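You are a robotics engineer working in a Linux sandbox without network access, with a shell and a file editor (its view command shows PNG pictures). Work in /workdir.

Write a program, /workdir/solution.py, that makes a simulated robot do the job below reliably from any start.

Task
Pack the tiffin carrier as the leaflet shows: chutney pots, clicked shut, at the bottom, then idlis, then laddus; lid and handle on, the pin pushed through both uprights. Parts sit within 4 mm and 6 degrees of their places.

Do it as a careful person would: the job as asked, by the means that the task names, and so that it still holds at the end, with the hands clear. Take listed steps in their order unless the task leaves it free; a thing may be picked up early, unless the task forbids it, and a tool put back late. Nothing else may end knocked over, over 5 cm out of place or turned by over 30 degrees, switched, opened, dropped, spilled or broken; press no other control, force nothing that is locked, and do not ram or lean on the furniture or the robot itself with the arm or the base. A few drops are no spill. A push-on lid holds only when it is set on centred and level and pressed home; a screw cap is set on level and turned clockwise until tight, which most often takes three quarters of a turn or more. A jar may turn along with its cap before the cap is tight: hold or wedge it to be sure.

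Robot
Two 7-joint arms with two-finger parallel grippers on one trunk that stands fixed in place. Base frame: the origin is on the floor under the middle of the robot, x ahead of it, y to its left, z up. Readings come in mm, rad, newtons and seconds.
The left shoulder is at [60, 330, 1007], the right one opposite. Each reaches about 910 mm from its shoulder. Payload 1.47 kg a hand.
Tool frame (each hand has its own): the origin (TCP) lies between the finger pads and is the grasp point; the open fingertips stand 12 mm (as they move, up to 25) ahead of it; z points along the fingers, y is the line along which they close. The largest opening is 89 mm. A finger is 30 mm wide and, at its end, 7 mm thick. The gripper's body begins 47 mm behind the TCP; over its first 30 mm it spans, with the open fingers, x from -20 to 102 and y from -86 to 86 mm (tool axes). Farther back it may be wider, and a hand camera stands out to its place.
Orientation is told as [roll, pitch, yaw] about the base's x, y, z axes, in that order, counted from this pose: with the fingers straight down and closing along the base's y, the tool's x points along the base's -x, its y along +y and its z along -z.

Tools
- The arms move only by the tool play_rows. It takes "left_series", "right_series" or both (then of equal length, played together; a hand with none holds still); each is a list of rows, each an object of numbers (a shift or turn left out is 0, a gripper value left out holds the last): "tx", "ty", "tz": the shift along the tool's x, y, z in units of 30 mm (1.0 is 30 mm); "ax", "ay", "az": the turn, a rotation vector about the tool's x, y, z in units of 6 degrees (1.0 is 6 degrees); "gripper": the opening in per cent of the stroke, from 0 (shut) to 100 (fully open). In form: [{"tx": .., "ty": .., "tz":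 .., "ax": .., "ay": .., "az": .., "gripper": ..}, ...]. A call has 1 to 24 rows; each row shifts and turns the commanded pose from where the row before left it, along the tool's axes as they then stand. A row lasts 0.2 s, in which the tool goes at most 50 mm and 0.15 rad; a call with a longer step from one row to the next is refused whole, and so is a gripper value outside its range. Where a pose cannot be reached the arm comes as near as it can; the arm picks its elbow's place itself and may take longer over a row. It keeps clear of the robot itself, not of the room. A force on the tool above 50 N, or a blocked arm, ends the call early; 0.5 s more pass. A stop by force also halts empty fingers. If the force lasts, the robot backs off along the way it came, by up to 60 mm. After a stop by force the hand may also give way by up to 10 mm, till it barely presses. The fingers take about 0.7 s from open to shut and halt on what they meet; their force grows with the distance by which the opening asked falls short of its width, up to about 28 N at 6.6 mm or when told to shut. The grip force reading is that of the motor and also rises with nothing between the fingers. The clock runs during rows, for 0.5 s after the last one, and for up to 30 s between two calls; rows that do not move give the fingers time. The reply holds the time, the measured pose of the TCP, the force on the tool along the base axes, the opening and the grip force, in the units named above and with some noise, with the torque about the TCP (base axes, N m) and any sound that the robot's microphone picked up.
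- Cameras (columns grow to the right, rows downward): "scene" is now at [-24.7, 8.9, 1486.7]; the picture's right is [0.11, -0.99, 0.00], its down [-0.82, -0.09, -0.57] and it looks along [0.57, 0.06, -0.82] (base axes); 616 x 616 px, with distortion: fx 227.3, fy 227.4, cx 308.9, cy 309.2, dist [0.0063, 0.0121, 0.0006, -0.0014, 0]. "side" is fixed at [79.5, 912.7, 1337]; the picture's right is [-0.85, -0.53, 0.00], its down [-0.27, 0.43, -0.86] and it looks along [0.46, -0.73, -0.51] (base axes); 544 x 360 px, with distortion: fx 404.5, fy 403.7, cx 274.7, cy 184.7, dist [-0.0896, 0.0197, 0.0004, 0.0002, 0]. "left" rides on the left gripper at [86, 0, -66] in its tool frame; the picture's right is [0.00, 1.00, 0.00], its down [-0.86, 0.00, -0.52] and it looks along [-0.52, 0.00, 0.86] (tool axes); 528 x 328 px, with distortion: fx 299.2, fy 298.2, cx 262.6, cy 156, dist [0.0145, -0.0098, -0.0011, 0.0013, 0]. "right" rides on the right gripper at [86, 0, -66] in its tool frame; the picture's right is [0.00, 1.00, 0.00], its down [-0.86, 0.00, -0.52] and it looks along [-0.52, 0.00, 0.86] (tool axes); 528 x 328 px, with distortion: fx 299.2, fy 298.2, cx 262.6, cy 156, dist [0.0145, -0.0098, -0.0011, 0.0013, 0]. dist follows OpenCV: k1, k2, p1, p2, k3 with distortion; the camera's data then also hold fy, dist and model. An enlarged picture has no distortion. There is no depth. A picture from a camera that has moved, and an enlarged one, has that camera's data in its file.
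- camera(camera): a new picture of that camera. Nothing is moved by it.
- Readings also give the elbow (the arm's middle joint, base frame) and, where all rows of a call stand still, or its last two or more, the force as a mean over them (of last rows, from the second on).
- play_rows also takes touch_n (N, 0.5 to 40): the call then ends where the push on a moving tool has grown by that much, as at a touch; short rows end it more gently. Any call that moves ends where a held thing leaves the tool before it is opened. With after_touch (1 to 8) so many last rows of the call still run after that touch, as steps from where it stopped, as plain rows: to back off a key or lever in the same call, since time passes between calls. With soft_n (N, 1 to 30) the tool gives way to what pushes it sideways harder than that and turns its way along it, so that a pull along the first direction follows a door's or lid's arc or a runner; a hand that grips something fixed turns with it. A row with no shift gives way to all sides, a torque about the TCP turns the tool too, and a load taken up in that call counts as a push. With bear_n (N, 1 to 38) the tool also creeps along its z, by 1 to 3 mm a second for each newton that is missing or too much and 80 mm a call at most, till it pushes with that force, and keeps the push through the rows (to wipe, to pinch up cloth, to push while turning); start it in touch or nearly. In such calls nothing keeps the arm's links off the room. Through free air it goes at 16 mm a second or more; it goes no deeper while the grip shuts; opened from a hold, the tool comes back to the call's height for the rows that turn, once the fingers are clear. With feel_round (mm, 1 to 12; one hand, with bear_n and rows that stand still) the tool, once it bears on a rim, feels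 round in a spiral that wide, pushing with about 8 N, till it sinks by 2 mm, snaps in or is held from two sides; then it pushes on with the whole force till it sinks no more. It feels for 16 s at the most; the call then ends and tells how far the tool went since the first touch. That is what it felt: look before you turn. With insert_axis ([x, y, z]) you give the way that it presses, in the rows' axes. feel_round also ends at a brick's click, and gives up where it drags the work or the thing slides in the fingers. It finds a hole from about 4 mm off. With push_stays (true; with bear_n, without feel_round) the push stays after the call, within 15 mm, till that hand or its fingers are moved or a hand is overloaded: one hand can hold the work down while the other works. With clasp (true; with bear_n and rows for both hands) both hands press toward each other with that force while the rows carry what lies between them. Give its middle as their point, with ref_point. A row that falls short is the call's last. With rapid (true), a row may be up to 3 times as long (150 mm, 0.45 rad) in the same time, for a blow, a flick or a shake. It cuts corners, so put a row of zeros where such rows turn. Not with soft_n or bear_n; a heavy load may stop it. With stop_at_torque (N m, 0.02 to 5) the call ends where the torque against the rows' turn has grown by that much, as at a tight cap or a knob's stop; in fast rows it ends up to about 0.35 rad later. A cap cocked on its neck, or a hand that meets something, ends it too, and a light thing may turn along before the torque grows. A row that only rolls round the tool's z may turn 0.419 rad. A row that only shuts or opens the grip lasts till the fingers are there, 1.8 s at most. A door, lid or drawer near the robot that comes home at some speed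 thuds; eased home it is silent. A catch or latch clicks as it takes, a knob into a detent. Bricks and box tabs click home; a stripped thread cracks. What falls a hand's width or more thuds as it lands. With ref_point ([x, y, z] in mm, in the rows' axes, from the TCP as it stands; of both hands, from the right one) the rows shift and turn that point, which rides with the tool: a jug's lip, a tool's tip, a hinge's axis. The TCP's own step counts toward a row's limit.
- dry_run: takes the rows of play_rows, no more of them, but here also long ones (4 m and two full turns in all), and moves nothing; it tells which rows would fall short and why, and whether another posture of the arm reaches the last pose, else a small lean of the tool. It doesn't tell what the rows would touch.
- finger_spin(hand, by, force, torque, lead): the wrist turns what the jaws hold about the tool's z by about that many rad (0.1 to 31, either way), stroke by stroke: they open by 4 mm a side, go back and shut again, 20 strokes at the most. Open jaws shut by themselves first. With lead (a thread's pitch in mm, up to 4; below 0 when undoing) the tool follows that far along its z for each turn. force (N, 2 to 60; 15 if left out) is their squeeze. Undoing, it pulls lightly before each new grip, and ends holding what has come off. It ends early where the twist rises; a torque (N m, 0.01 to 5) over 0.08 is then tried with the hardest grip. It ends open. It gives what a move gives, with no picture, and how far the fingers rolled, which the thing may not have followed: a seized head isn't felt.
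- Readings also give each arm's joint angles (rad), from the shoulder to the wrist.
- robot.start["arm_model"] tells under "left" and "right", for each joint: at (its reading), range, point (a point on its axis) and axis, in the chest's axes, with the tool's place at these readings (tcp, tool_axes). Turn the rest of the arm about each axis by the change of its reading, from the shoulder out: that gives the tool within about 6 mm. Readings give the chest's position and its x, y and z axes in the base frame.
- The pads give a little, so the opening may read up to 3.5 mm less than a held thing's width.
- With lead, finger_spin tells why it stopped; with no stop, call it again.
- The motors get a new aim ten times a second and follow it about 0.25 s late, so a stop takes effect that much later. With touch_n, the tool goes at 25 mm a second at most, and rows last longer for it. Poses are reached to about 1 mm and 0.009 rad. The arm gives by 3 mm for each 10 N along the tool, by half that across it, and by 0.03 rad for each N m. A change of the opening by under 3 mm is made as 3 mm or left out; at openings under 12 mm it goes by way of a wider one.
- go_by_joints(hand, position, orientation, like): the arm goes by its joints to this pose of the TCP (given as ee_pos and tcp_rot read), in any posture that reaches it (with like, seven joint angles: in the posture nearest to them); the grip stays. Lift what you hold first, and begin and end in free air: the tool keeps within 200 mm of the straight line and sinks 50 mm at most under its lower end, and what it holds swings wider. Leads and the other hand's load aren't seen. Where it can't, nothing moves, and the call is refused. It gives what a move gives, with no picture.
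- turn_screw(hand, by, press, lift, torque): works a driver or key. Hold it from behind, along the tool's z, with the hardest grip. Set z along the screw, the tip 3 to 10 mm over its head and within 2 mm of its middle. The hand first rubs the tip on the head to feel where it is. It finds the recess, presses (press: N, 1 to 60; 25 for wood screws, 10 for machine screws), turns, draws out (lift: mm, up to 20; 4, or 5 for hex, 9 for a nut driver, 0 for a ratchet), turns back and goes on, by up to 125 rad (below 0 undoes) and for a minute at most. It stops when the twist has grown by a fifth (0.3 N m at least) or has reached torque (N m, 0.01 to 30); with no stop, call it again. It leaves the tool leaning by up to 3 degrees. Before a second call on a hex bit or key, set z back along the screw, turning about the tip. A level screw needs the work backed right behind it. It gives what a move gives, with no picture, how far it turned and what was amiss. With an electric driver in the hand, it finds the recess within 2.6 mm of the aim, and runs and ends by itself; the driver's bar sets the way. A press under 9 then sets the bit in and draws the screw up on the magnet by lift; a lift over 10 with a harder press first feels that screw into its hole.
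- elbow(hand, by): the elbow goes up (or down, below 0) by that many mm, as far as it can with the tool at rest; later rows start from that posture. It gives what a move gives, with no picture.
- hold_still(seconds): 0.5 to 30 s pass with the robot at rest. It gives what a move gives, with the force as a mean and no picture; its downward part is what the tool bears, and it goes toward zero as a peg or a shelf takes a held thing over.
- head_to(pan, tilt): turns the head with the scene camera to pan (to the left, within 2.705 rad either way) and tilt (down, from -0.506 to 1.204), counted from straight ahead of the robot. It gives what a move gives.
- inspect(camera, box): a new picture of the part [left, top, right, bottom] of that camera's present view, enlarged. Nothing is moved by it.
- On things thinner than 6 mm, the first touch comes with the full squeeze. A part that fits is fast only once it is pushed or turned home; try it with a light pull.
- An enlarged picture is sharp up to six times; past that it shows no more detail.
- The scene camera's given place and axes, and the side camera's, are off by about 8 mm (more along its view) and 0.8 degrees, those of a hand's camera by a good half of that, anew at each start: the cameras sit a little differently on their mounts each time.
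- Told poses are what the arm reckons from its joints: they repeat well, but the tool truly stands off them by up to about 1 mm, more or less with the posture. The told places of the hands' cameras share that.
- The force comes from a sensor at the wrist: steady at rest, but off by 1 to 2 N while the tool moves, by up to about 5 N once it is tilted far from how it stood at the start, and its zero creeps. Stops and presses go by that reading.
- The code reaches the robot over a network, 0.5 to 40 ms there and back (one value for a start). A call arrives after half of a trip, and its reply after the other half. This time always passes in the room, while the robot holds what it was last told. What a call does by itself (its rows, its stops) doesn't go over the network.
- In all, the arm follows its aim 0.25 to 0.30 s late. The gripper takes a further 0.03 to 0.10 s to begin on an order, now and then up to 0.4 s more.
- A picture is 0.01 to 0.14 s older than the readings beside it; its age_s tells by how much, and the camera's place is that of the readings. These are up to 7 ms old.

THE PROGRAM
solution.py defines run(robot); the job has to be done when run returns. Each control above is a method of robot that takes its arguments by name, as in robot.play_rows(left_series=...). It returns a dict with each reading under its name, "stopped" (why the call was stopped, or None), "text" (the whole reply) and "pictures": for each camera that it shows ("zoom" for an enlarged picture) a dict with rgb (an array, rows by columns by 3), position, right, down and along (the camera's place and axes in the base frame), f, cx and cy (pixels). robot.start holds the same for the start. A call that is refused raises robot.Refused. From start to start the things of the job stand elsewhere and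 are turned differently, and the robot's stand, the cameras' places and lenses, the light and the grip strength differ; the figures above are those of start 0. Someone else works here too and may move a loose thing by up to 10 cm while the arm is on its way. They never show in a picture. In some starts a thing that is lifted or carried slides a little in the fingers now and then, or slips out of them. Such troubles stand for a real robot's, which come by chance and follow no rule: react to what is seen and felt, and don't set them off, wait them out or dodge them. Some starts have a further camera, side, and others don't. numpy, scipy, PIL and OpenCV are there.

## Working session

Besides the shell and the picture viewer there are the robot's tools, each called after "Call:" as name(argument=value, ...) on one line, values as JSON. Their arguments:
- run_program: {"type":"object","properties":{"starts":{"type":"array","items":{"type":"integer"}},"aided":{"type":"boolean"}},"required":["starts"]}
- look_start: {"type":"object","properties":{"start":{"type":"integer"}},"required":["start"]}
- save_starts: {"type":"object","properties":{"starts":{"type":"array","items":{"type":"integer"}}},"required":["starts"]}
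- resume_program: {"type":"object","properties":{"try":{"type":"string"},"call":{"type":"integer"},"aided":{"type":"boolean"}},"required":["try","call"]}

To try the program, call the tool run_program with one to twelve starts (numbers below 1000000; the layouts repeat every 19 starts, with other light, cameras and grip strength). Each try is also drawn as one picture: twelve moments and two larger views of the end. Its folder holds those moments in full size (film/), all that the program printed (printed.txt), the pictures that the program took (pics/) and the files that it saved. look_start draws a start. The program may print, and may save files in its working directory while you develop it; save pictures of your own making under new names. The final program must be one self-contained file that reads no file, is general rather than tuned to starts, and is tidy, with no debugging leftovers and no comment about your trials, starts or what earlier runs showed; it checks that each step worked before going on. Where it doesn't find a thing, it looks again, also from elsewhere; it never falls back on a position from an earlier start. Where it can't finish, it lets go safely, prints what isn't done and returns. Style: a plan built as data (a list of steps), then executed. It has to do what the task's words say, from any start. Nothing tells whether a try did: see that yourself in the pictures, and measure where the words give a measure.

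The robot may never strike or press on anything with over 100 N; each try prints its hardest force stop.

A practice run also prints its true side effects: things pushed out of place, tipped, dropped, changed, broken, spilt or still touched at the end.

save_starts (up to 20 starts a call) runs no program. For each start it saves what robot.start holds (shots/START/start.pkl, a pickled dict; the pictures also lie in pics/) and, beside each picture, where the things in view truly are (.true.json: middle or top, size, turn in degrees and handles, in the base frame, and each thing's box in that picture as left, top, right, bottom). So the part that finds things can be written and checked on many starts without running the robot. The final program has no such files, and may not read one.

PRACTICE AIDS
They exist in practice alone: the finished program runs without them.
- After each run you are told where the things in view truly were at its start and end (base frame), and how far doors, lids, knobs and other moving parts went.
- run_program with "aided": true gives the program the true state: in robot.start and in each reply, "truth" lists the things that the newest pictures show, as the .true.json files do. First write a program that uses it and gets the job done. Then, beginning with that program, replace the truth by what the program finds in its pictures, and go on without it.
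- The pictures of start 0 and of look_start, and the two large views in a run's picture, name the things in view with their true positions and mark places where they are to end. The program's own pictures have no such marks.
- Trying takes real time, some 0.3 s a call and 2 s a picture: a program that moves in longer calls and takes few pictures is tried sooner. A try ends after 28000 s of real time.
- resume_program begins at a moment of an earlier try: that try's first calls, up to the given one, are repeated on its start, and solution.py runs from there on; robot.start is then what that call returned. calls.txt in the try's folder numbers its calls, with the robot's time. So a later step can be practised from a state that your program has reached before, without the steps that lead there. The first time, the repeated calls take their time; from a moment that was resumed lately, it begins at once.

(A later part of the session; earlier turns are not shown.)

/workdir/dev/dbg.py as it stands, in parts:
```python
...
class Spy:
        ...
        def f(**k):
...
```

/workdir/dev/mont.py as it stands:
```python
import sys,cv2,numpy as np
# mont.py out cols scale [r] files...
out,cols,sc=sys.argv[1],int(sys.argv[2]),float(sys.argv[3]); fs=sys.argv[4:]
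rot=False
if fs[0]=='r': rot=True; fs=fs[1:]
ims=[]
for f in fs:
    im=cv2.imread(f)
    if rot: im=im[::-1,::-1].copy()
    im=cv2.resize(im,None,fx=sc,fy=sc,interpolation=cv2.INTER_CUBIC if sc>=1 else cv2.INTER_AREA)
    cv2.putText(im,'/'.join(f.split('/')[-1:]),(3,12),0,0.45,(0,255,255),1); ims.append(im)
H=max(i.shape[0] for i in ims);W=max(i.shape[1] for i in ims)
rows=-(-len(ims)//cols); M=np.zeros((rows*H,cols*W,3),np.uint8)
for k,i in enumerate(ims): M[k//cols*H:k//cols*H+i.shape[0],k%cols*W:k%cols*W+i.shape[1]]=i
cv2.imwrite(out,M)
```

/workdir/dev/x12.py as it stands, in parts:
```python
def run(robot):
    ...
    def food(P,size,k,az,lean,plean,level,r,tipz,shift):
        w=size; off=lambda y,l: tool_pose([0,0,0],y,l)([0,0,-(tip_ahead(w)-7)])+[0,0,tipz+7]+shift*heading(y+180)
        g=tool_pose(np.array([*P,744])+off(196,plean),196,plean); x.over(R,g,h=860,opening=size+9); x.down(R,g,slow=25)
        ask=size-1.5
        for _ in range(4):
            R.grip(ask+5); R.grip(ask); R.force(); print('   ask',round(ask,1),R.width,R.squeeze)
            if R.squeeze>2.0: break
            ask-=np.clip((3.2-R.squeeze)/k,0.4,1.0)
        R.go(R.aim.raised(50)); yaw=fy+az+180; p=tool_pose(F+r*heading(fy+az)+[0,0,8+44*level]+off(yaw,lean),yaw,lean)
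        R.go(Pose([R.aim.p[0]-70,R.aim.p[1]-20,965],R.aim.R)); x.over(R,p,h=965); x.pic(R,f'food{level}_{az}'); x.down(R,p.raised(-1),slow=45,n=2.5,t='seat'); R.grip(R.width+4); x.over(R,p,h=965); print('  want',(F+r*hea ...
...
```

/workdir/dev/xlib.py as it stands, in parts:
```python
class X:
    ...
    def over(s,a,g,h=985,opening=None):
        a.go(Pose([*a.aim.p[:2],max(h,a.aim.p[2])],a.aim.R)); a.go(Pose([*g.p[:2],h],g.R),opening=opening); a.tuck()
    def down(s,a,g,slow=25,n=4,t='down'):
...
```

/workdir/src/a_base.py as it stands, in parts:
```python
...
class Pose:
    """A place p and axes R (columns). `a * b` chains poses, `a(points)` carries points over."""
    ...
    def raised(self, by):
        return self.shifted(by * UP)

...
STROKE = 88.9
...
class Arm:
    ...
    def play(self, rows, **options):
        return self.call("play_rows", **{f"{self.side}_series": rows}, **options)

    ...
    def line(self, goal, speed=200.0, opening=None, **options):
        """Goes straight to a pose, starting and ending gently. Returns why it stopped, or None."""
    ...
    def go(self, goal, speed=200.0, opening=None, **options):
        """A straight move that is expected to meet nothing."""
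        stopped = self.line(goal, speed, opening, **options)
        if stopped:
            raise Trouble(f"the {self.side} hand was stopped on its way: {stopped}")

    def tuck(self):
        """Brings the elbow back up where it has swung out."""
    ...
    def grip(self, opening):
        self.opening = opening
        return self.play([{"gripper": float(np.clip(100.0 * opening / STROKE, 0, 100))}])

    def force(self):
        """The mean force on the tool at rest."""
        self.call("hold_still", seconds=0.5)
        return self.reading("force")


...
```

```bash
cd /workdir; cut -c1-260 runs/020_start0/log.txt | sed -n 14,62p; ls runs/020_start0
```

```text
14 hold_still [0.3, 0.0, 0.0] [0.3, -0.2, 0.8] 
15 play_rows r 2 {} t 119.2 [733.1, -89.4, 822.3] [-164.    10.1    0. ] F [0.3, 0.0, -0.1] w 46.4 4.6 q [15 51  8 68 -8 51  8] 
16 play_rows r 7 {} t 121.1 [663.4, -109.7, 964.6] [-164.    10.1   -0.1] F [0.2, -0.2, 0.0] w 46.4 4.8 q [13 27 10 85 -6 59  8] 
17 play_rows r 1 {} t 121.9 [663.7, -109.6, 965.0] [-164.    10.1    0. ] F [0.2, -0.5, -0.2] w 46.4 4.6 q [13 27 10 85 -6 59  8] 
18 play_rows r 7 {} t 124.0 [625.9, 57.8, 965.1] [-170.2    0.1    0.1] F [0.0, -0.3, -0.1] w 46.4 4.7 q [31 53 10 38 -8 89 27] 
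19 inspect {'camera': 'right', 'box': [0, 0, 528, 328]}
20 play_rows r 5 {} t 125.6 [626.0, 56.4, 864.6] [-170.2    0.1    0.1] F [0.5, -0.1, -0.1] w 46.4 4.8 q [29 51  9 58 -8 71 28] 
21 play_rows r 11 {'touch_n': 2.5} t 128.4 [626.4, 57.6, 822.5] [-170.2    0.1    0.1] F [0.2, 0.0, -0.1] w 46.4 4.1 q [29 54  9 61 -8 66 28] ["stopped in row 11 (right hand): the force on the tool changed by as much as was asked; the commanded pose now lies o
22 play_rows r 1 {} t 129.4 [626.4, 57.7, 822.9] [-169.7    0.1    0.1] F [0.2, -0.1, 0.3] w 50.9 0.2 q [29 54  9 61 -8 66 28] 
23 play_rows r 6 {} t 131.1 [626.1, 57.9, 964.8] [-169.7    0.1    0.1] F [-0.1, -0.1, -0.1] w 50.9 0.1 q [31 54  9 37 -7 89 26] 
24 play_rows r 1 {} t 131.8 [626.5, 56.9, 966.6] [-169.7    0.1    0.1] F [0.1, -0.3, 0.6] w 50.9 0.0 q [31 53  9 37 -7 89 26] 
25 play_rows r 1 {} t 132.6 [626.5, 56.9, 966.2] [-169.7    0.1    0.1] F [0.0, -0.2, 0.1] w 50.9 0.0 q [31 53  9 37 -7 89 26] 
26 play_rows r 9 {} t 134.9 [754.0, -162.9, 859.1] [-164.1   11.8   -0.2] F [0.3, -0.2, 0.4] w 56.9 0.0 q [ 8 47  8 70 -6 52  1] 
27 play_rows r 2 {} t 135.9 [755.0, -163.5, 797.1] [-164.    11.8   -0.1] F [0.2, -0.1, 0.1] w 56.9 0.1 q [ 8 52  7 72 -7 45  1] 
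28 play_rows r 7 {'touch_n': 4} t 137.8 [753.9, -163.4, 772.1] [-164.1   11.8   -0.1] F [0.2, -0.2, 0.3] w 56.9 0.1 q [ 8 54  7 72 -7 42  1] 
29 play_rows r 1 {} t 138.8 [753.8, -163.4, 772.4] [-164.    12.3   -0.1] F [0.2, -0.2, 0.6] w 51.6 0.1 q [ 8 54  7 73 -7 41  1] 
30 play_rows r 1 {} t 140.2 [753.8, -163.4, 772.5] [-164.    12.3   -0.1] F [0.3, -0.3, 0.6] w 46.8 0.4 q [ 8 54  7 73 -7 41  1] ['stopped in row 1 (right hand): the held thing left the tool; the commanded pose is now the measured one']
31 hold_still [0.1, -0.1, 0.1] [0.3, -0.4, 0.2] 
32 play_rows r 1 {} t 141.9 [753.8, -163.5, 772.5] [-164.    12.3   -0.1] F [0.2, -0.4, 0.7] w 50.9 0.0 q [ 8 54  7 73 -7 41  1] 
33 play_rows r 1 {} t 143.5 [753.8, -163.6, 772.8] [-164.    12.3   -0.1] F [0.3, -0.3, 0.7] w 48.4 0.1 q [ 8 53  7 74 -7 41  1] ['stopped in row 1 (right hand): the held thing left the tool; the commanded pose is now the measured one']
34 hold_still [0.2, -0.2, 0.0] [0.1, -0.3, 0.4] 
35 play_rows r 1 {} t 145.2 [753.8, -163.6, 773.0] [-164.    12.3   -0.1] F [0.1, -0.3, 0.6] w 49.6 0.1 q [ 8 53  7 74 -7 41  1] 
36 play_rows r 1 {} t 146.2 [753.8, -163.7, 773.4] [-164.    12.3   -0.1] F [-0.1, -0.4, 1.4] w 43.2 21.7 q [ 8 53  7 74 -7 41  1] 
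37 hold_still [0.2, -0.2, 0.1] [0.2, -0.3, 0.0] 
38 play_rows r 1 {} t 147.9 [753.7, -163.8, 773.1] [-164.    12.3   -0.1] F [0.2, -0.1, 0.4] w 48.8 0.1 q [ 8 53  7 74 -7 41  1] 
39 play_rows r 1 {} t 149.4 [753.5, -163.8, 773.1] [-164.    12.2   -0.1] F [0.2, -0.2, 0.1] w 43.6 6.0 q [ 8 53  7 74 -7 41  1] ['stopped in row 1 (right hand): the held thing left the tool; the commanded pose is now the measured one']
40 hold_still [0.3, -0.2, -0.2] [0.1, -0.2, 0.0] 
41 play_rows r 2 {} t 151.5 [753.2, -164.2, 822.7] [-164.    12.3   -0.1] F [0.4, -0.3, 0.2] w 44.9 2.6 q [ 8 49  8 73 -7 46  1] 
42 play_rows r 6 {} t 153.2 [682.9, -184.2, 965.3] [-164.    12.3   -0.1] F [0.3, -0.2, 0.1] w 44.9 2.9 q [ 5 24  9 89 -4 55 -1] 
43 play_rows r 1 {} t 154.0 [683.0, -184.2, 965.2] [-164.    12.2   -0.1] F [0.3, -0.1, 0.1] w 44.9 2.2 q [ 5 24  9 89 -4 55 -1] 
44 play_rows r 17 {} t 158.2 [582.4, 72.9, 965.7] [-50.    3.9   0.1] F [0.4, -0.3, 0.3] w 44.9 2.7 q [ 20  45  31  58 -17  82 -85] 
45 inspect {'camera': 'right', 'box': [0, 0, 528, 328]}
46 play_rows r 5 {} t 159.7 [582.9, 71.5, 866.2] [-50.2   4.    0.2] F [1.5, 0.0, 2.7] w 44.9 2.6 q [ 18  47  30  70 -19  67 -84] 
47 play_rows r 12 {'touch_n': 2.5} t 160.5 [582.8, 71.2, 865.6] [-50.2   4.1   0.3] F [0.1, -0.8, -0.3] w 44.9 2.4 q [ 17  47  30  71 -19  67 -84] ["stopped in row 1 (right hand): the force on the tool changed by as much as was asked; the commanded pose now li
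48 play_rows r 1 {} t 161.2 [582.2, 71.9, 865.7] [-50.3   4.2   0.3] F [1.5, -1.2, 0.3] w 49.2 0.0 q [ 17  47  30  71 -19  67 -84] 
49 play_rows r 5 {} t 162.8 [582.3, 72.0, 965.0] [-50.2   4.1   0.3] F [0.1, -0.3, 0.2] w 49.2 0.0 q [ 20  44  30  58 -17  81 -85] 
50 play_rows r 1 {} t 163.5 [582.5, 72.7, 965.9] [-49.8   4.   -0.3] F [0.1, -0.3, 0.8] w 49.2 0.0 q [ 20  45  30  56 -17  83 -85] 
51 play_rows r 1 {} t 164.2 [582.2, 73.2, 965.2] [-49.7   4.   -0.4] F [0.1, -0.4, 0.2] w 49.2 0.0 q [ 21  45  30  56 -17  83 -85] 
52 play_rows r 17 {} t 168.2 [776.1, -237.9, 860.7] [-164.1   15.2    0. ] F [0.3, -0.3, 0.0] w 57.1 0.0 q [ 4 46  5 73 -1 47 -9] 
53 play_rows r 2 {} t 169.3 [776.1, -238.5, 796.8] [-164.1   15.     0.1] F [0.3, -0.2, 0.2] w 57.1 0.0 q [ 4 51  4 74 -1 40 -9] 
54 play_rows r 7 {'touch_n': 4} t 171.2 [776.1, -237.8, 772.5] [-164.1   15.     0.1] F [0.3, -0.2, 0.4] w 57.1 0.1 q [ 4 54  4 74 -1 37 -9] 
55 play_rows r 1 {} t 172.2 [776.1, -237.8, 772.5] [-164.1   15.     0.1] F [0.2, -0.1, 0.4] w 51.1 0.0 q [ 4 54  4 74 -1 37 -9] 
56 play_rows r 1 {} t 172.9 [776.1, -237.8, 772.7] [-164.1   15.     0.1] F [0.2, -0.2, 0.6] w 47.2 1.9 q [ 4 54  4 74 -1 37 -9] 
57 hold_still [0.3, 0.1, -0.2] [0.2, -0.2, 0.6] 
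58 play_rows r 1 {} t 175.2 [776.1, -237.8, 772.7] [-164.1   15.     0.1] F [0.2, -0.2, 0.2] w 50.9 0.1 q [ 4 54  4 74 -1 37 -9] 
59 play_rows r 1 {} t 176.5 [776.1, -237.9, 773.0] [-164.    15.1    0.1] F [0.2, -0.5, 0.5] w 47.2 0.2 q [ 4 54  4 74 -1 37 -9] 
60 hold_still [0.2, 0.1, -0.2] [-0.1, -0.2, 0.8] 
61 play_rows r 2 {} t 178.3 [775.7, -237.9, 789.9] [-164.1   14.9    0. ] F [0.3, -0.3, -0.3] w 46.0 2.4 q [ 4 52  4 74 -1 39 -9] ['stopped in row 1 (right hand): the held thing left the tool; the commanded pose is now the measured one']
calls.txt
film
film.png
food1_210.jpg
food1_210.pkl
food1_90.jpg
food1_90.pkl
log.txt
pics
printed.txt
solution.py
```

View /workdir/runs/020_start0/film.png

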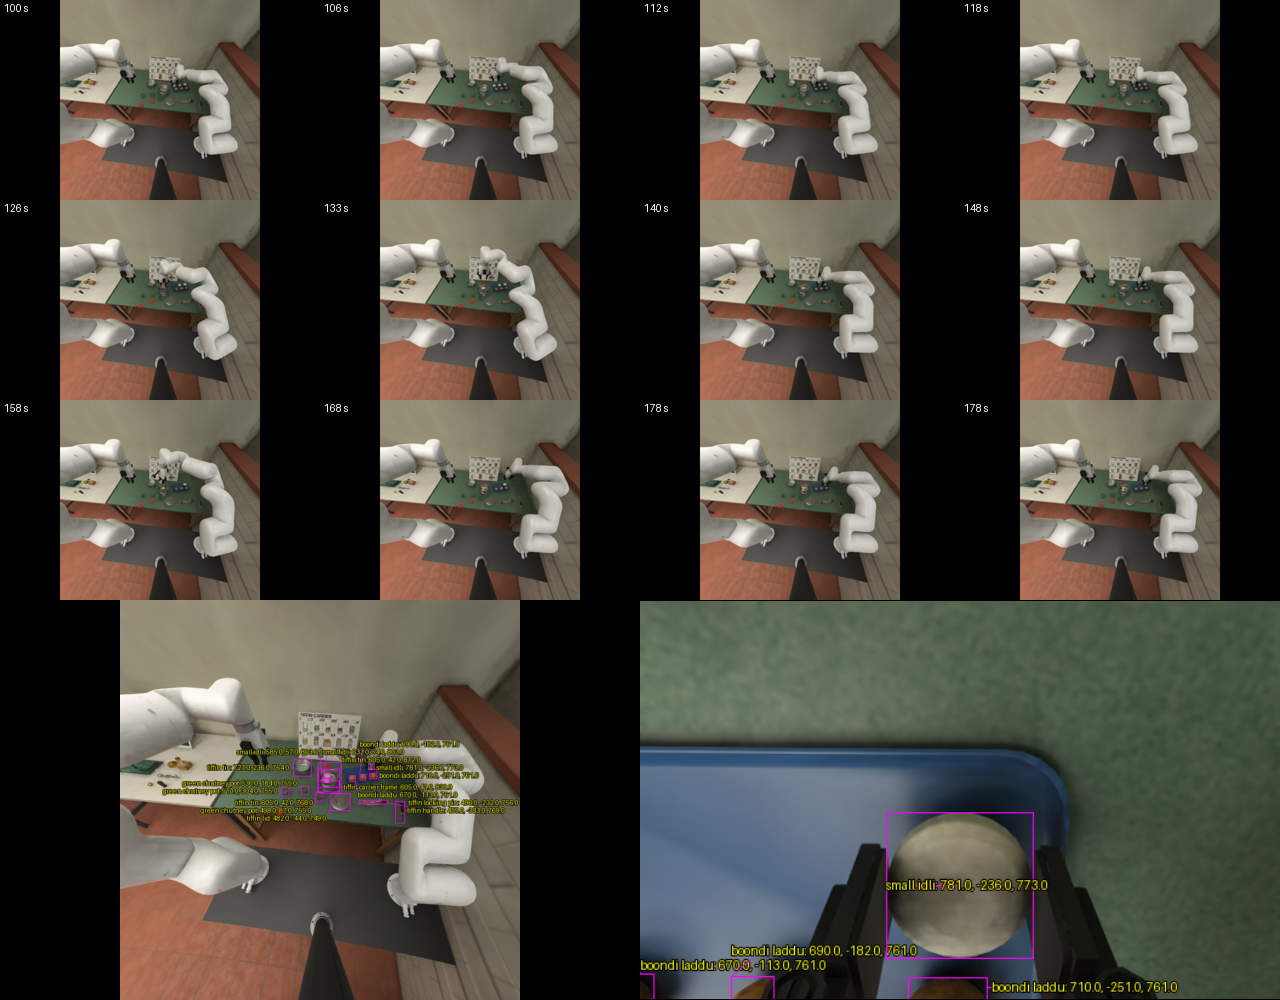

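```bash
cd /workdir; cat > dev/x11.py <<'E'
def run(robot):
    x=X(robot); R=x.R; robot=x.robot
    r=robot.r.dry_run(right_series=[{'tz':0.01}]); print([k for k in r], r['text'][:200])
    t=time.time(); r=robot.r.head_to(pan=0.113,tilt=0.963); print(r['t'],x.rd['t'],time.time()-t)
    for k in range(3):
        t=time.time(); r=robot.r.inspect(camera='right',box=[0,0,88,55]); print(r['t'],r['right_width'],time.time()-t)
E
cat src/a_base.py dev/dbg.py dev/xlib.py dev/x11.py > solution.py
```

```text
(no output)
```

Call:
resume_program(try="014_start0", call=65)

```text
start 0: the program crashed; ended at 103 s after 3 calls; force stops 0; side effects: none; picture: runs/021_start0/film.png
truly, at the start (base frame, mm): tiffin carrier frame middle [632.0, 66.0, 830.0], turned -94.0 degrees; tiffin tin middle [727.0, 236.0, 764.0], turned -114.0 degrees; tiffin tin middle [700.0, 453.0, 764.0], turned -94.0 degrees; tiffin tin middle [532.0, 516.0, 764.0], turned 103.0 degrees; green chutney pot middle [510.0, 304.0, 755.0], turned 73.0 degrees; small idli middle [739.0, -88.0, 755.0], turned -74.0 degrees; boondi laddu middle [670.0, -113.0, 761.0], turned -74.0 degrees; green chutney pot middle [536.0, 184.0, 755.0], turned 71.0 degrees; small idli middle [760.0, -162.0, 755.0], turned -74.0 degrees; boondi laddu middle [690.0, -182.0, 761.0], turned -74.0 degrees; green chutney pot middle [498.0, 87.0, 755.0], turned -150.0 degrees; small idli middle [782.0, -236.0, 755.0], turned -74.0 degrees; boondi laddu middle [710.0, -251.0, 761.0], turned -74.0 degrees; tiffin lid middle [482.0, -44.0, 749.0], turned 0.0 degrees; tiffin handle middle [455.0, -383.0, 769.0], turned -8.0 degrees; tiffin locking pin middle [496.0, -232.0, 756.0], turned -169.0 degrees
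truly, at the end (base frame, mm): tiffin carrier frame middle [599.0, 52.0, 830.0], turned -80.0 degrees; tiffin tin middle [727.0, 236.0, 764.0], turned -114.0 degrees; tiffin tin middle [599.0, 53.0, 812.0], turned -80.0 degrees; tiffin tin middle [598.0, 53.0, 768.0], turned 100.0 degrees; green chutney pot middle [510.0, 304.0, 755.0], turned 73.0 degrees; small idli middle [739.0, -88.0, 755.0], turned -74.0 degrees; boondi laddu middle [670.0, -113.0, 761.0], turned -74.0 degrees; green chutney pot middle [536.0, 184.0, 755.0], turned 71.0 degrees; small idli middle [760.0, -162.0, 755.0], turned -74.0 degrees; boondi laddu middle [690.0, -182.0, 761.0], turned -74.0 degrees; green chutney pot middle [498.0, 87.0, 755.0], turned -150.0 degrees; small idli middle [782.0, -236.0, 755.0], turned -74.0 degrees; boondi laddu middle [710.0, -251.0, 761.0], turned -74.0 degrees; tiffin lid middle [482.0, -44.0, 749.0], turned 0.0 degrees; tiffin handle middle [455.0, -383.0, 769.0], turned -8.0 degrees; tiffin locking pin middle [496.0, -232.0, 756.0], turned -169.0 degrees
['stopped', 'text', 'every row is in reach', 'pictures'] every row is in reach
103.3 102.3 0.7403261661529541
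Traceback (most recent call last):
  File "solution.py", line 460, in run
    t=time.time(); r=robot.r.inspect(camera='right',box=[0,0,88,55]); print(r['t'],r['right_width'],time.time()-t)
                                                                            ~^^^^^
KeyError: 't'
```

```bash
cd /workdir; cat > dev/x11.py <<'E'
def run(robot):
    x=X(robot); R=x.R; robot=x.robot
    g=lambda w,**k: dict(gripper=100*w/STROKE,**k)
    procs={'A':lambda a:[g(a)], 'Z':lambda a:[g(a),{},{},{}], 'B':lambda a:[g(a+d) for d in (9,6,3,0)], 'D':lambda a:[g(a,tx=0.004),dict(tx=-0.004)],'S':lambda a:[g(a+d,tx=0.004*(-1)**i) for i,d in enumerate((9,6,3,0))]}
    for ask in (45.8,44.6):
      for name,p in procs.items():
        out=[]
        for k in range(7):
            R.grip(57); t=x.rd['t']; r=R.play(p(ask)); s=('!' if r['stopped'] else '')+'%.1f/%.1f(%.1f)'%(R.width,R.squeeze,x.rd['t']-t); R.force(); s+='>%.1f/%.1f'%(R.width,R.squeeze); out.append(s)
        print(name,ask,' '.join(out))
E
cat src/a_base.py dev/dbg.py dev/xlib.py dev/x11.py > solution.py
```

```text
(no output)
```

Call:
resume_program(try="014_start0", call=65)

```text
start 0: the program ran to its end; ended at 333 s after 210 calls; force stops 0; side effects: tiffin idli1 is still touched; picture: runs/022_start0/film.png
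truly, at the start (base frame, mm): tiffin carrier frame middle [632.0, 66.0, 830.0], turned -94.0 degrees; tiffin tin middle [727.0, 236.0, 764.0], turned -114.0 degrees; tiffin tin middle [700.0, 453.0, 764.0], turned -94.0 degrees; tiffin tin middle [532.0, 516.0, 764.0], turned 103.0 degrees; green chutney pot middle [510.0, 304.0, 755.0], turned 73.0 degrees; small idli middle [739.0, -88.0, 755.0], turned -74.0 degrees; boondi laddu middle [670.0, -113.0, 761.0], turned -74.0 degrees; green chutney pot middle [536.0, 184.0, 755.0], turned 71.0 degrees; small idli middle [760.0, -162.0, 755.0], turned -74.0 degrees; boondi laddu middle [690.0, -182.0, 761.0], turned -74.0 degrees; green chutney pot middle [498.0, 87.0, 755.0], turned -150.0 degrees; small idli middle [782.0, -236.0, 755.0], turned -74.0 degrees; boondi laddu middle [710.0, -251.0, 761.0], turned -74.0 degrees; tiffin lid middle [482.0, -44.0, 749.0], turned 0.0 degrees; tiffin handle middle [455.0, -383.0, 769.0], turned -8.0 degrees; tiffin locking pin middle [496.0, -232.0, 756.0], turned -169.0 degrees
truly, at the end (base frame, mm): tiffin carrier frame middle [599.0, 52.0, 830.0], turned -80.0 degrees; tiffin tin middle [727.0, 236.0, 764.0], turned -114.0 degrees; tiffin tin middle [599.0, 53.0, 812.0], turned -80.0 degrees; tiffin tin middle [598.0, 53.0, 768.0], turned 100.0 degrees; green chutney pot middle [510.0, 304.0, 755.0], turned 73.0 degrees; small idli middle [741.0, -86.0, 755.0], turned -74.0 degrees; boondi laddu middle [670.0, -113.0, 761.0], turned -74.0 degrees; green chutney pot middle [536.0, 184.0, 755.0], turned 71.0 degrees; small idli middle [760.0, -162.0, 755.0], turned -74.0 degrees; boondi laddu middle [690.0, -182.0, 761.0], turned -74.0 degrees; green chutney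 pot middle [498.0, 87.0, 755.0], turned -150.0 degrees; small idli middle [782.0, -236.0, 755.0], turned -74.0 degrees; boondi laddu middle [710.0, -251.0, 761.0], turned -74.0 degrees; tiffin lid middle [482.0, -44.0, 749.0], turned 0.0 degrees; tiffin handle middle [455.0, -383.0, 769.0], turned -8.0 degrees; tiffin locking pin middle [496.0, -232.0, 756.0], turned -169.0 degrees
A 45.8 46.4/4.3(1.0)>46.4/4.6 46.4/4.0(1.2)>46.4/4.4 46.4/4.7(1.2)>46.4/4.4 45.6/17.0(1.0)>46.8/2.3 46.8/2.4(1.0)>46.8/3.0 46.8/2.9(0.9)>46.8/2.6 46.8/2.4(1.0)>46.8/2.0
Z 45.8 46.8/3.0(1.5)>46.8/2.2 46.8/2.8(1.6)>46.8/2.9 46.8/2.6(1.7)>46.8/2.8 46.8/2.9(1.5)>46.8/2.4 46.8/2.5(1.5)>46.8/3.2 46.8/2.2(1.5)>46.8/3.2 46.8/2.8(1.5)>46.8/2.6
B 45.8 46.4/4.7(1.4)>46.4/3.4 46.8/1.8(1.4)>46.8/1.9 46.4/4.2(1.3)>46.4/4.0 46.8/2.9(1.9)>46.8/2.9 46.8/3.1(1.6)>46.8/2.3 46.8/2.7(1.6)>46.8/2.9 46.4/4.1(1.4)>46.4/3.7
D 45.8 46.4/4.4(1.4)>46.4/4.3 46.4/4.7(1.2)>46.4/4.3 46.4/4.4(1.4)>46.4/4.7 46.8/3.0(1.9)>46.8/3.0 46.8/2.4(1.1)>46.8/2.8 46.8/2.8(1.1)>46.8/3.0 46.8/2.9(1.1)>46.8/2.9
S 45.8 45.1/22.1(1.3)>43.9/0.0 !46.4/1.6(1.8)>46.4/1.6 46.4/1.3(1.3)>46.4/2.5 46.4/1.9(1.3)>46.4/1.3 46.4/1.8(1.3)>46.4/1.7 46.4/2.2(1.3)>46.4/2.4 !46.4/1.4(1.9)>46.4/1.4
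A 44.6 46.0/3.4(1.0)>46.0/3.7 46.0/3.0(1.0)>46.0/3.3 46.0/2.1(1.0)>46.0/2.8 43.6/21.5(1.5)>45.6/3.8 45.6/3.3(0.9)>45.6/2.7 45.6/2.6(0.9)>45.6/3.3 45.6/2.3(0.9)>45.6/3.1
Z 44.6 45.6/2.7(1.5)>45.6/2.8 45.6/2.5(1.5)>45.6/2.8 45.6/3.0(1.5)>45.6/2.3 45.6/2.6(1.5)>45.6/2.7 45.6/2.4(1.5)>45.6/3.1 45.6/3.7(1.5)>45.6/3.0 45.6/2.9(1.5)>45.6/2.5
B 44.6 45.6/2.3(1.3)>45.6/2.8 45.6/2.8(1.3)>45.6/3.2 45.6/2.0(1.3)>45.6/2.4 45.6/2.7(1.3)>45.6/2.4 45.6/2.5(1.3)>45.6/2.4 45.6/2.3(1.3)>45.6/2.8 45.6/2.6(1.3)>45.6/2.7
D 44.6 45.6/2.7(1.1)>45.6/3.0 45.6/3.4(1.1)>45.6/2.7 45.6/3.2(1.1)>45.6/3.1 45.6/2.8(1.1)>45.6/2.7 45.6/3.4(1.2)>45.6/3.3 45.6/2.9(1.1)>45.6/2.9 45.6/2.7(1.1)>45.6/2.6
S 44.6 45.6/2.7(1.4)>45.6/2.7 45.1/4.8(1.4)>45.1/4.5 45.6/3.3(1.3)>45.6/3.5 45.6/2.1(1.3)>45.6/2.2 45.6/2.5(1.7)>45.6/3.0 45.6/2.9(1.3)>45.6/2.8 44.4/18.5(1.3)>45.6/2.1
```

```bash
cd /workdir; python3 - <<'E'
s=open('dev/xlib.py').read()
s=s.replace("a.go(Pose([*a.aim.p[:2],max(h,a.aim.p[2])],a.aim.R)); a.go(Pose([*g.p[:2],h],g.R),opening=opening); a.tuck()","H=max(h,a.aim.p[2]); a.go(Pose([*a.aim.p[:2],H],a.aim.R)); a.go(Pose([*g.p[:2],H],g.R),opening=opening); a.tuck()")
open('dev/xlib.py','w').write(s)
s=open('dev/x12.py').read()
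old=s[s.index("        ask=size-1.5"):s.index("yaw=fy+az+180; p=")]
new='''        ask=size-2.4 if size>40 else size-1.8
        R.play([dict(gripper=100*ask/STROKE),{},{},{}]); R.force(); print('   ask',round(ask,1),R.width,R.squeeze)
        if R.line(R.aim.raised(50)): print('   left?',R.width,R.squeeze); R.go(R.aim.raised(40))
        '''
s=s.replace(old,new)
open('dev/x12.py','w').write(s)
E
cat src/a_base.py dev/dbg.py dev/xlib.py dev/x12.py > solution.py
```

```text
(no output)
```

Call:
resume_program(try="014_start0", call=65, aided=true)

```text
start 0: the program ran to its end; ended at 347 s after 172 calls; force stops 0; side effects: none; picture: runs/023_start0/film.png
truly, at the start (base frame, mm): tiffin carrier frame middle [632.0, 66.0, 830.0], turned -94.0 degrees; tiffin tin middle [727.0, 236.0, 764.0], turned -114.0 degrees; tiffin tin middle [700.0, 453.0, 764.0], turned -94.0 degrees; tiffin tin middle [532.0, 516.0, 764.0], turned 103.0 degrees; green chutney pot middle [510.0, 304.0, 755.0], turned 73.0 degrees; small idli middle [739.0, -88.0, 755.0], turned -74.0 degrees; boondi laddu middle [670.0, -113.0, 761.0], turned -74.0 degrees; green chutney pot middle [536.0, 184.0, 755.0], turned 71.0 degrees; small idli middle [760.0, -162.0, 755.0], turned -74.0 degrees; boondi laddu middle [690.0, -182.0, 761.0], turned -74.0 degrees; green chutney pot middle [498.0, 87.0, 755.0], turned -150.0 degrees; small idli middle [782.0, -236.0, 755.0], turned -74.0 degrees; boondi laddu middle [710.0, -251.0, 761.0], turned -74.0 degrees; tiffin lid middle [482.0, -44.0, 749.0], turned 0.0 degrees; tiffin handle middle [455.0, -383.0, 769.0], turned -8.0 degrees; tiffin locking pin middle [496.0, -232.0, 756.0], turned -169.0 degrees
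truly, at the end (base frame, mm): tiffin carrier frame middle [599.0, 53.0, 830.0], turned -80.0 degrees; tiffin tin middle [599.0, 54.0, 856.0], turned -79.0 degrees; tiffin tin middle [599.0, 53.0, 812.0], turned -79.0 degrees; tiffin tin middle [598.0, 54.0, 768.0], turned 100.0 degrees; green chutney pot middle [510.0, 304.0, 755.0], turned 73.0 degrees; green chutney pot middle [536.0, 184.0, 755.0], turned 71.0 degrees; small idli middle [583.0, 70.0, 803.0], turned 39.0 degrees; boondi laddu middle [585.0, 71.0, 854.0], turned 47.0 degrees; green chutney pot middle [498.0, 87.0, 755.0], turned -150.0 degrees; small idli middle [744.0, -160.0, 755.0], turned -74.0 degrees; boondi laddu middle [593.0, 35.0, 854.0], turned 160.0 degrees; tiffin lid middle [599.0, 54.0, 884.0], turned 0.0 degrees; tiffin handle middle [599.0, 56.0, 950.0], turned -80.0 degrees; tiffin locking pin middle [619.0, -53.0, 878.0], turned 152.0 degrees; red chutney pot lid middle [374.0, 298.0, 744.0], turned -152.0 degrees; red chutney pot lid middle [772.0, 67.0, 744.0], turned 143.0 degrees
0], -80.0, 0, [740.0, 920.0])]
down 58 [674.7 259.8 788. ] aim [0. 0. 0.] F [0.1 0.3 0. ] w 30.0 0.0  
tips 65 [542.2  43.1 914.4] aim [0. 0. 0.] F [ 0.5  0.1 -1.2] w 6.0 27.3  
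seat 67 [543.   43.2 879.7] aim [0. 0. 0.] F [ 0.2 -0.1  0.1] w 6.0 27.6 stopped in row 6 (left hand): the force  
  * tin [([599.0, 53.0, 856.0], -79.0, 0, [832.0, 880.0])]
down 76 [ 673.6 -111.6  778.6] aim [0. 0. 0.] F [ 0.1 -0.2  0.1] w 46.4 0.0  
   ask 36.2 37.2 0.8
seat 85 [627.3  57.8 870. ] aim [0. 0. 0.] F [ 0.2 -0.3  1.2] w 37.2 0.6  
  want [622.6  57.2]
down 92 [ 694.3 -180.7  778.8] aim [0. 0. 0.] F [ 0.2 -0.3  0.2] w 46.8 0.0  
   ask 36.2 37.2 2.3
seat 101 [581.2  74.5 874.5] aim [0. 0. 0.] F [ 0.1 -0.2  0. ] w 37.2 2.5 stopped in row 11 (right hand): the forc 
  want [583.6  71.4]
down 108 [ 712.1 -251.1  778.8] aim [0. 0. 0.] F [0.4 0.2 0.3] w 46.8 0.1  
   ask 36.2 37.2 2.5
seat 117 [589.3  26.3 872.7] aim [0. 0. 0.] F [-0.2 -0.7  1.1] w 37.2 3.0 stopped in row 12 (right hand): the forc 
  want [590.8  30.4]
  * laddu [([623.0, 58.0, 854.0], -80.0, 0, [836.0, 871.0]), ([585.0, 71.0, 854.0], 47.0, 0, [836.0, 871.0]), ([593.0, 35.0, 854.0], 160.0, 0, [836.0, 871.0])]
  * frame [([599.0, 53.0, 830.0], -80.0, 0, [740.0, 920.0])]
down 129 [482.1 -42.9 774.8] aim [0. 0. 0.] F [ 0.1 -0.2  0.5] w 66.0 0.0  
lid 130 [482.2 -43.9 774.8] aim [-0.1  1.   0. ] F [ 0.1 -0.1  0.3] w 47.2 28.3  
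seat 135 [599.1  53.4 909.8] aim [0. 0. 0.] F [0.4 0.  0.9] w 47.2 27.8 stopped in row 13 (right hand): the forc 
  * lid [([599.0, 54.0, 884.0], 0.0, 0, [875.0, 894.0])]
down 143 [ 455.  -383.4  797.8] aim [0. 0. 0.] F [ 0.1 -0.2  0.5] w 40.4 0.0  
handle 144 [ 455.  -383.5  798. ] aim [ 0.   0.1 -0.2] F [-0.2 -0.4  0.8] w 17.6 28.3  
  * frame [([599.0, 53.0, 830.0], -80.0, 0, [740.0, 920.0])]
seat 150 [599.6  53.3 978.2] aim [0. 0. 0.] F [ 0.1 -0.1 -1.3] w 17.6 28.4 stopped in row 4 (right hand): the force 
  * handle [([599.0, 56.0, 950.0], -80.0, 0, [920.0, 979.0])]
down 158 [ 510.  -304.4  768.3] aim [0. 0. 0.] F [0.1 0.  0.4] w 35.5 0.2  
pin 159 [ 510.5 -304.5  767.3] aim [-0.5  0.1  1. ] F [ 0.  -0.1  0.4] w 16.1 28.4  
  * frame [([599.0, 53.0, 830.0], -80.0, 0, [740.0, 920.0])]
  * pin [([629.0, -110.0, 904.0], -169.0, 90, [895.0, 913.0])]
in 165 [ 629.9 -115.8  914.2] aim [0. 0. 0.] F [-0.3 -0.3 -1. ] w 15.6 28.1 stopped in row 17 (right hand): the forc 
  * pin [([619.0, -53.0, 878.0], 152.0, 118, [829.0, 928.0])]
  * frame [([599.0, 53.0, 830.0], -80.0, 0, [740.0, 920.0])]
```

```bash
cd /workdir; head -22 runs/023_start0/printed.txt | cut -c1-220; cd runs/023_start0; python3 ../../dev/mont.py /tmp/a.png 3 0.75 r food1_90.jpg food1_210.jpg food1_330.jpg idlis.jpg food2_330.jpg laddus.jpg lid_hover.jpg handle_hover.jpg pin_hover.jpg end.jpg; sed -n '36,52p;146,172p' log.txt | cut -c1-230
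```

```text
down 5 [734.  -89.2 771.9] aim [0. 0. 0.] F [0.4 0.1 0.5] w 57.1 0.0  
   ask 45.6 46.8 3.7
seat 14 [626.3  58.4 820.7] aim [0. 0. 0.] F [-0.2 -0.1  1.6] w 46.8 3.8  
  want [627.9  57.6]
down 21 [ 754.9 -163.6  772.6] aim [0. 0. 0.] F [ 0.2 -0.4  0.3] w 57.6 0.1  
   ask 45.6 46.8 2.2
seat 30 [582.7  72.7 865.7] aim [0. 0. 0.] F [ 0.7 -2.5  0.7] w 46.8 3.5 stopped in row 3 (right hand): the force 
  want [580.2  74.9]
down 37 [ 776.2 -237.7  772.1] aim [0. 0. 0.] F [ 0.2 -0.2  0.1] w 56.4 0.2  
   ask 45.6 45.6 0.1
seat 46 [591.1  28.5 865.6] aim [0. 0. 0.] F [ 0.3 -0.3  0.2] w 45.6 0.0 stopped in row 2 (right hand): the force 
  want [589.  25.]
  * idli [([628.0, 60.0, 803.0], -78.0, 0, [792.0, 814.0]), ([583.0, 70.0, 803.0], 39.0, 0, [792.0, 814.0]), ([744.0, -160.0, 755.0], -74.0, 0, [744.0, 766.0])]
  * frame [([599.0, 53.0, 830.0], -80.0, 0, [740.0, 920.0])]
down 58 [674.7 259.8 788. ] aim [0. 0. 0.] F [0.1 0.3 0. ] w 30.0 0.0  
tips 65 [542.2  43.1 914.4] aim [0. 0. 0.] F [ 0.5  0.1 -1.2] w 6.0 27.3  
seat 67 [543.   43.2 879.7] aim [0. 0. 0.] F [ 0.2 -0.1  0.1] w 6.0 27.6 stopped in row 6 (left hand): the force  
  * tin [([599.0, 53.0, 856.0], -79.0, 0, [832.0, 880.0])]
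down 76 [ 673.6 -111.6  778.6] aim [0. 0. 0.] F [ 0.1 -0.2  0.1] w 46.4 0.0  
   ask 36.2 37.2 0.8
seat 85 [627.3  57.8 870. ] aim [0. 0. 0.] F [ 0.2 -0.3  1.2] w 37.2 0.6  
  want [622.6  57.2]
36 play_rows r 7 {} t 156.3 [775.8, -237.7, 797.7] [-164.2   14.9    0. ] F [-0.1, -0.4, 0.0] w 56.4 0.1 q [ 2 51  7 74 -4 40 -7] 
37 play_rows r 8 {'touch_n': 4} t 158.4 [776.2, -237.7, 772.1] [-164.2   14.9    0. ] F [0.2, -0.2, 0.1] w 56.4 0.2 q [ 2 54  7 74 -4 38 -7] 
38 play_rows r 4 {} t 160.0 [776.2, -237.4, 772.6] [-164.2   14.9    0. ] F [0.2, -0.2, 0.2] w 45.6 0.0 q [ 2 54  7 74 -4 38 -7] 
39 hold_still [0.3, 0.1, -0.1] [0.4, -0.1, 0.0] 
40 play_rows r 2 {} t 161.9 [775.6, -237.7, 822.3] [-164.2   14.9    0. ] F [0.2, -0.2, 0.2] w 45.6 0.0 q [ 2 49  7 74 -4 43 -7] 
41 play_rows r 7 {} t 163.9 [704.9, -257.9, 964.9] [-164.2   14.9   -0.1] F [0.4, -0.2, 0.5] w 45.6 0.1 q [-1 25  9 90 -1 51 -9] 
42 play_rows r 1 {} t 164.6 [706.0, -257.7, 964.9] [-164.2   14.9   -0.1] F [0.3, -0.4, 0.1] w 45.6 0.1 q [-1 25  8 89 -1 52 -9] 
43 play_rows r 19 {} t 169.0 [588.9, 27.4, 964.4] [70.2  4.2 -0.1] F [0.3, -0.2, 0.3] w 45.6 0.1 q [ 39  39  -7  61   2  83 143] 
44 inspect {'camera': 'right', 'box': [0, 0, 528, 328]}
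45 play_rows r 5 {} t 170.8 [590.9, 28.3, 866.6] [70.4  4.2 -0.3] F [1.6, 1.1, 3.1] w 45.6 0.1 q [ 39  42  -7  73   2  69 143] 
46 play_rows r 12 {'touch_n': 2.5} t 171.8 [591.1, 28.5, 865.6] [70.3  4.3 -0.4] F [0.3, -0.3, 0.2] w 45.6 0.0 q [ 40  42  -7  73   2  69 143] ["stopped in row 2 (right hand): the force on the tool changed by as much as was asked;
47 play_rows r 1 {} t 172.7 [590.8, 27.8, 866.4] [70.1  4.  -0.2] F [1.0, 1.0, 0.0] w 49.6 0.2 q [ 39  42  -7  73   2  68 143] 
48 play_rows r 5 {} t 174.3 [590.6, 27.3, 964.9] [69.9  3.9 -0.1] F [0.3, -0.2, -0.1] w 49.6 0.0 q [ 39  39  -8  61   2  83 143] 
49 play_rows r 1 {} t 175.0 [590.7, 28.4, 966.1] [69.9  3.9 -0.1] F [-0.1, -0.3, 0.2] w 49.6 0.1 q [ 39  40  -7  61   2  83 143] 
50 inspect {'camera': 'right', 'box': [0, 0, 528, 328]}
51 play_rows r 1 {} t 175.8 [590.6, 27.2, 983.9] [69.9  3.9 -0.1] F [0.2, -0.1, 0.2] w 49.6 0.1 q [ 39  40  -8  57   2  86 143] 
52 play_rows r 17 {} t 179.7 [449.1, -299.2, 985.6] [179.9  -0.2  -0.1] F [0.2, 0.2, 0.4] w 49.6 0.0 q [ 22 -16 -16 130  -5  66   9] 
146 play_rows r 8 {} t 316.2 [455.4, -382.9, 1001.1] [172.2   0.1  -0.1] F [0.2, -0.1, -1.3] w 17.6 27.7 q [ 27 -18 -31 127 -10  69   8] 
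147 play_rows r 14 {} t 319.5 [599.9, 52.2, 998.4] [99.8 -0.1  0. ] F [-0.1, -0.2, -1.3] w 17.6 27.6 q [ 42  44 -15  49  10  88 111] 
148 inspect {'camera': 'right', 'box': [0, 0, 528, 328]}
149 play_rows r 1 {} t 320.3 [598.6, 53.5, 984.8] [99.9 -0.1 -0.1] F [0.1, -0.4, -0.6] w 17.6 28.0 q [ 43  43 -15  53  10  85 111] 
150 play_rows r 10 {'touch_n': 4} t 321.7 [599.6, 53.3, 978.2] [99.9 -0.1  0.1] F [0.1, -0.1, -1.3] w 17.6 28.4 q [ 43  43 -15  54  10  84 111] ["stopped in row 4 (right hand): the force on the tool changed by as much as was asked
151 play_rows r 1 {} t 322.8 [599.6, 53.4, 978.3] [99.9 -0.1  0.1] F [0.1, -0.2, 0.2] w 44.4 0.0 q [ 43  43 -15  54  10  84 111] 
152 play_rows r 2 {} t 323.8 [599.7, 52.5, 1020.7] [99.8 -0.1 -0.1] F [0.4, 0.0, 1.0] w 44.9 0.0 q [ 41  46 -14  41  10  93 112] 
153 play_rows r 1 {} t 324.5 [598.0, 53.7, 1019.3] [99.9 -0.1  0. ] F [0.1, -0.3, 0.3] w 44.9 0.1 q [ 41  46 -14  42  10  93 112] 
154 inspect {'camera': 'side', 'box': [0, 0, 544, 360]}
155 play_rows r 1 {} t 325.3 [597.9, 53.3, 1020.0] [99.9 -0.1  0. ] F [0.2, -0.3, 0.3] w 44.9 0.1 q [ 41  46 -14  42  10  93 112] 
156 play_rows r 12 {} t 328.2 [511.5, -305.8, 1021.8] [101.    0.   -0.1] F [0.2, 0.1, 0.4] w 35.5 0.1 q [ 30  -6 -26 114  -3  71  84] 
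157 play_rows r 8 {} t 330.4 [509.9, -306.3, 793.0] [100.9   0.2   0. ] F [0.3, -0.3, 0.4] w 35.5 0.1 q [ 30  15 -26 132  11  35  74] 
158 play_rows r 8 {'touch_n': 4} t 332.5 [510.0, -304.4, 768.3] [101.    0.2  -0.1] F [0.1, 0.0, 0.4] w 35.5 0.2 q [ 28  19 -24 133  14  31  72] 
159 play_rows r 1 {} t 333.6 [510.5, -304.5, 767.3] [101.    0.2  -0.1] F [0.0, -0.1, 0.4] w 16.1 28.4 q [ 28  19 -24 133  15  31  72] 
160 play_rows r 1 {} t 334.4 [509.3, -304.0, 807.3] [101.    0.2   0. ] F [0.6, -0.1, -0.1] w 15.6 27.4 q [ 30  13 -27 132   9  37  76] 
161 inspect {'camera': 'side', 'box': [0, 0, 544, 360]}
162 play_rows r 8 {} t 336.6 [641.8, -182.9, 914.8] [100.   -0.2   0.3] F [0.1, -0.1, -0.1] w 15.6 28.0 q [ 31  30 -22  88  12  65  87] 
163 inspect {'camera': 'right', 'box': [0, 0, 528, 328]}
164 inspect {'camera': 'side', 'box': [0, 0, 544, 360]}
165 play_rows r 24 {'touch_n': 2.5} t 340.5 [629.9, -115.8, 914.2] [100.1   0.    0.3] F [-0.3, -0.3, -1.0] w 15.6 28.1 q [ 36  31 -20  85  11  66  94] ["stopped in row 17 (right hand): the force on the tool changed by as much as 
166 play_rows r 1 {} t 341.4 [630.0, -115.7, 914.6] [100.1   0.    0.3] F [0.0, -0.2, 0.1] w 36.0 0.1 q [ 36  31 -20  85  11  66  94] 
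167 play_rows r 2 {} t 342.4 [629.2, -116.5, 974.3] [100.    0.    0.2] F [0.5, 0.0, 0.1] w 36.0 0.0 q [ 36  29 -21  78  10  75  95] 
168 inspect {'camera': 'side', 'box': [0, 0, 544, 360]}
169 inspect {'camera': 'side', 'box': [0, 0, 544, 360]}
170 play_rows r 2 {} t 343.4 [628.9, -115.8, 1040.2] [100.1   0.    0.2] F [0.2, 0.0, -0.2] w 36.0 0.0 q [ 34  29 -21  67  10  86  95] 
171 play_rows r 13 {} t 346.5 [538.9, 53.2, 1039.4] [180.    9.9   0.2] F [0.2, -0.2, -0.1] w 36.0 0.1 q [45 21 -5 80 -5 72 42] 
172 inspect {'camera': 'right', 'box': [0, 0, 528, 328]}
```

View /tmp/a.png

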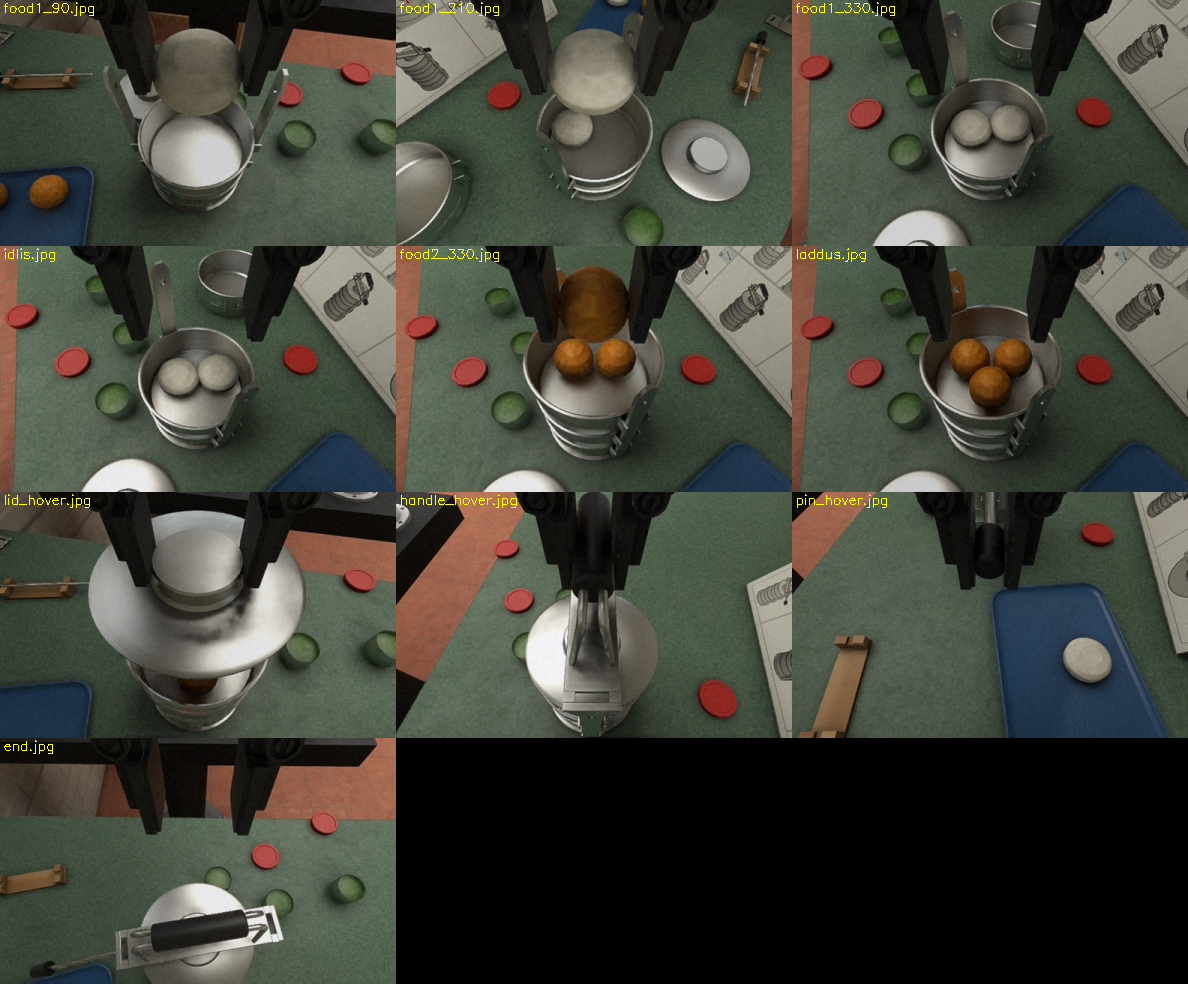

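```bash
cd /workdir; cat runs/011_start0/printed.txt | cut -c1-200 | head -50; cat dev/x8.py | cut -c1-330; ls runs/009_start0 | grep jpg | tr '\n' ' '; cd runs/009_start0; python3 ../../dev/mont.py /tmp/a.png 3 0.8 g_*.jpg gz_*.jpg ../014_start0/back.jpg
```

```text
['stopped', 't', "left joints allow a turn about the tool's z of", 'chest position', 'chest axes', 'head pan, tilt', 'stopped in row 8 (left hand)', 'truth', 'pictures', 'arm_model']
bear12 1 [622.8  88.4 799.6] aim [-1.6  0.6  0.5] F [-2.7  0.9 11.6] w 49.9 27.9  
["left joints allow a turn about the tool's z of: [5.934, -1.047]"]
bear18 2 [623.5  88.3 797.6] aim [-2.3  0.7  2.5] F [-3.4  1.1 18.3] w 49.9 27.9  ['heard: snap']
["left joints allow a turn about the tool's z of: [5.934, -1.047]", 'heard: snap']
bear24 3 [624.   88.6 792.2] aim [-2.8  0.4  7.9] F [-4.1  0.1 22.4] w 49.9 27.6  
["left joints allow a turn about the tool's z of: [5.934, -1.047]"]
bear30 4 [625.   89.8 773.8] aim [-3.8 -0.8 26.3] F [-1.9 -0.8 24.7] w 49.2 26.2  
["left joints allow a turn about the tool's z of: [5.934, -1.047]"]
bear36 5 [625.7  90.  772.8] aim [-4.5 -1.  27.3] F [-7.8  1.5 36.4] w 49.2 25.8  
["left joints allow a turn about the tool's z of: [5.934, -1.047]"]
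Traceback (most recent call last):
  File "solution.py", line 459, in run
    L.aim=L.pose; L.grip(L.width+5); x.over(L,L.aim)
                                     ~~~~~~^^^^^^^^^
  File "solution.py", line 446, in over
    a.go(Pose([*a.aim.p[:2],max(h,a.aim.p[2])],a.aim.R)); a.go(Pose([*g.p[:2],h],g.R),opening=opening); a.tuck()
    ~~~~^^^^^^^^^^^^^^^^^^^^^^^^^^^^^^^^^^^^^^^^^^^^^^^^
  File "solution.py", line 230, in go
    raise Trouble(f"the {self.side} hand was stopped on its way: {stopped}")
<run_path>.Trouble: the left hand was stopped on its way: the arm fell short
def run(robot):
    x=X(robot); L,R=x.L,x.R; F=np.array([633,67,740.])
    for n in (12,18,24,30,36):
        r=L.play([{}]*10,bear_n=n); x.rep(L,f'bear{n}',r['stopped']); print([l for l in r['text'].split('\n') if not l.startswith(('left_','right_','chest','head','t:'))])
    L.aim=L.pose; L.grip(L.width+5); x.over(L,L.aim)
    x.over(L,tool_pose(F-[40,0,0],176,20)); x.pic(L,'done',[180,110,340,210]);
    P=np.array([663.5,67,740]); g=tool_pose(P+[0,0,36+tip_ahead(0)],176); x.over(L,g,opening=0)
    x.down(L,g,slow=20,n=3)
    for n in (12,18,24,30,36):
        r=L.play([{}]*10,bear_n=n); x.rep(L,f'bear{n}',r['stopped']); print([l for l in r['text'].split('\n') if not l.startswith(('left_','right_','chest','head','t:'))])
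    L.aim=L.pose; x.over(L,tool_pose(F-[40,0,0],176,20),opening=80); x.pic(L,'done2',[180,110,340,210]); x.truth('frame','pot')
    L.go(tool_pose([450,300,1100],270)); R.go(tool_pose([450,-150,1000],90),opening=48)
    L.go(viewpoint([450,-150,1100],300,270,-59)); v=View(x.robot.inspect(camera='left',box=[114,60,414,246])['pictures']['zoom'],Pose([4.4,-5.5,1.8])); v.tool=R.pose; dump('back',v)
g_180_48.jpg g_180_6.jpg g_180_89.jpg g_270_48.jpg g_270_6.jpg g_270_89.jpg gz_180.jpg gz_270.jpg han1.jpg han2.jpg han3.jpg 
```

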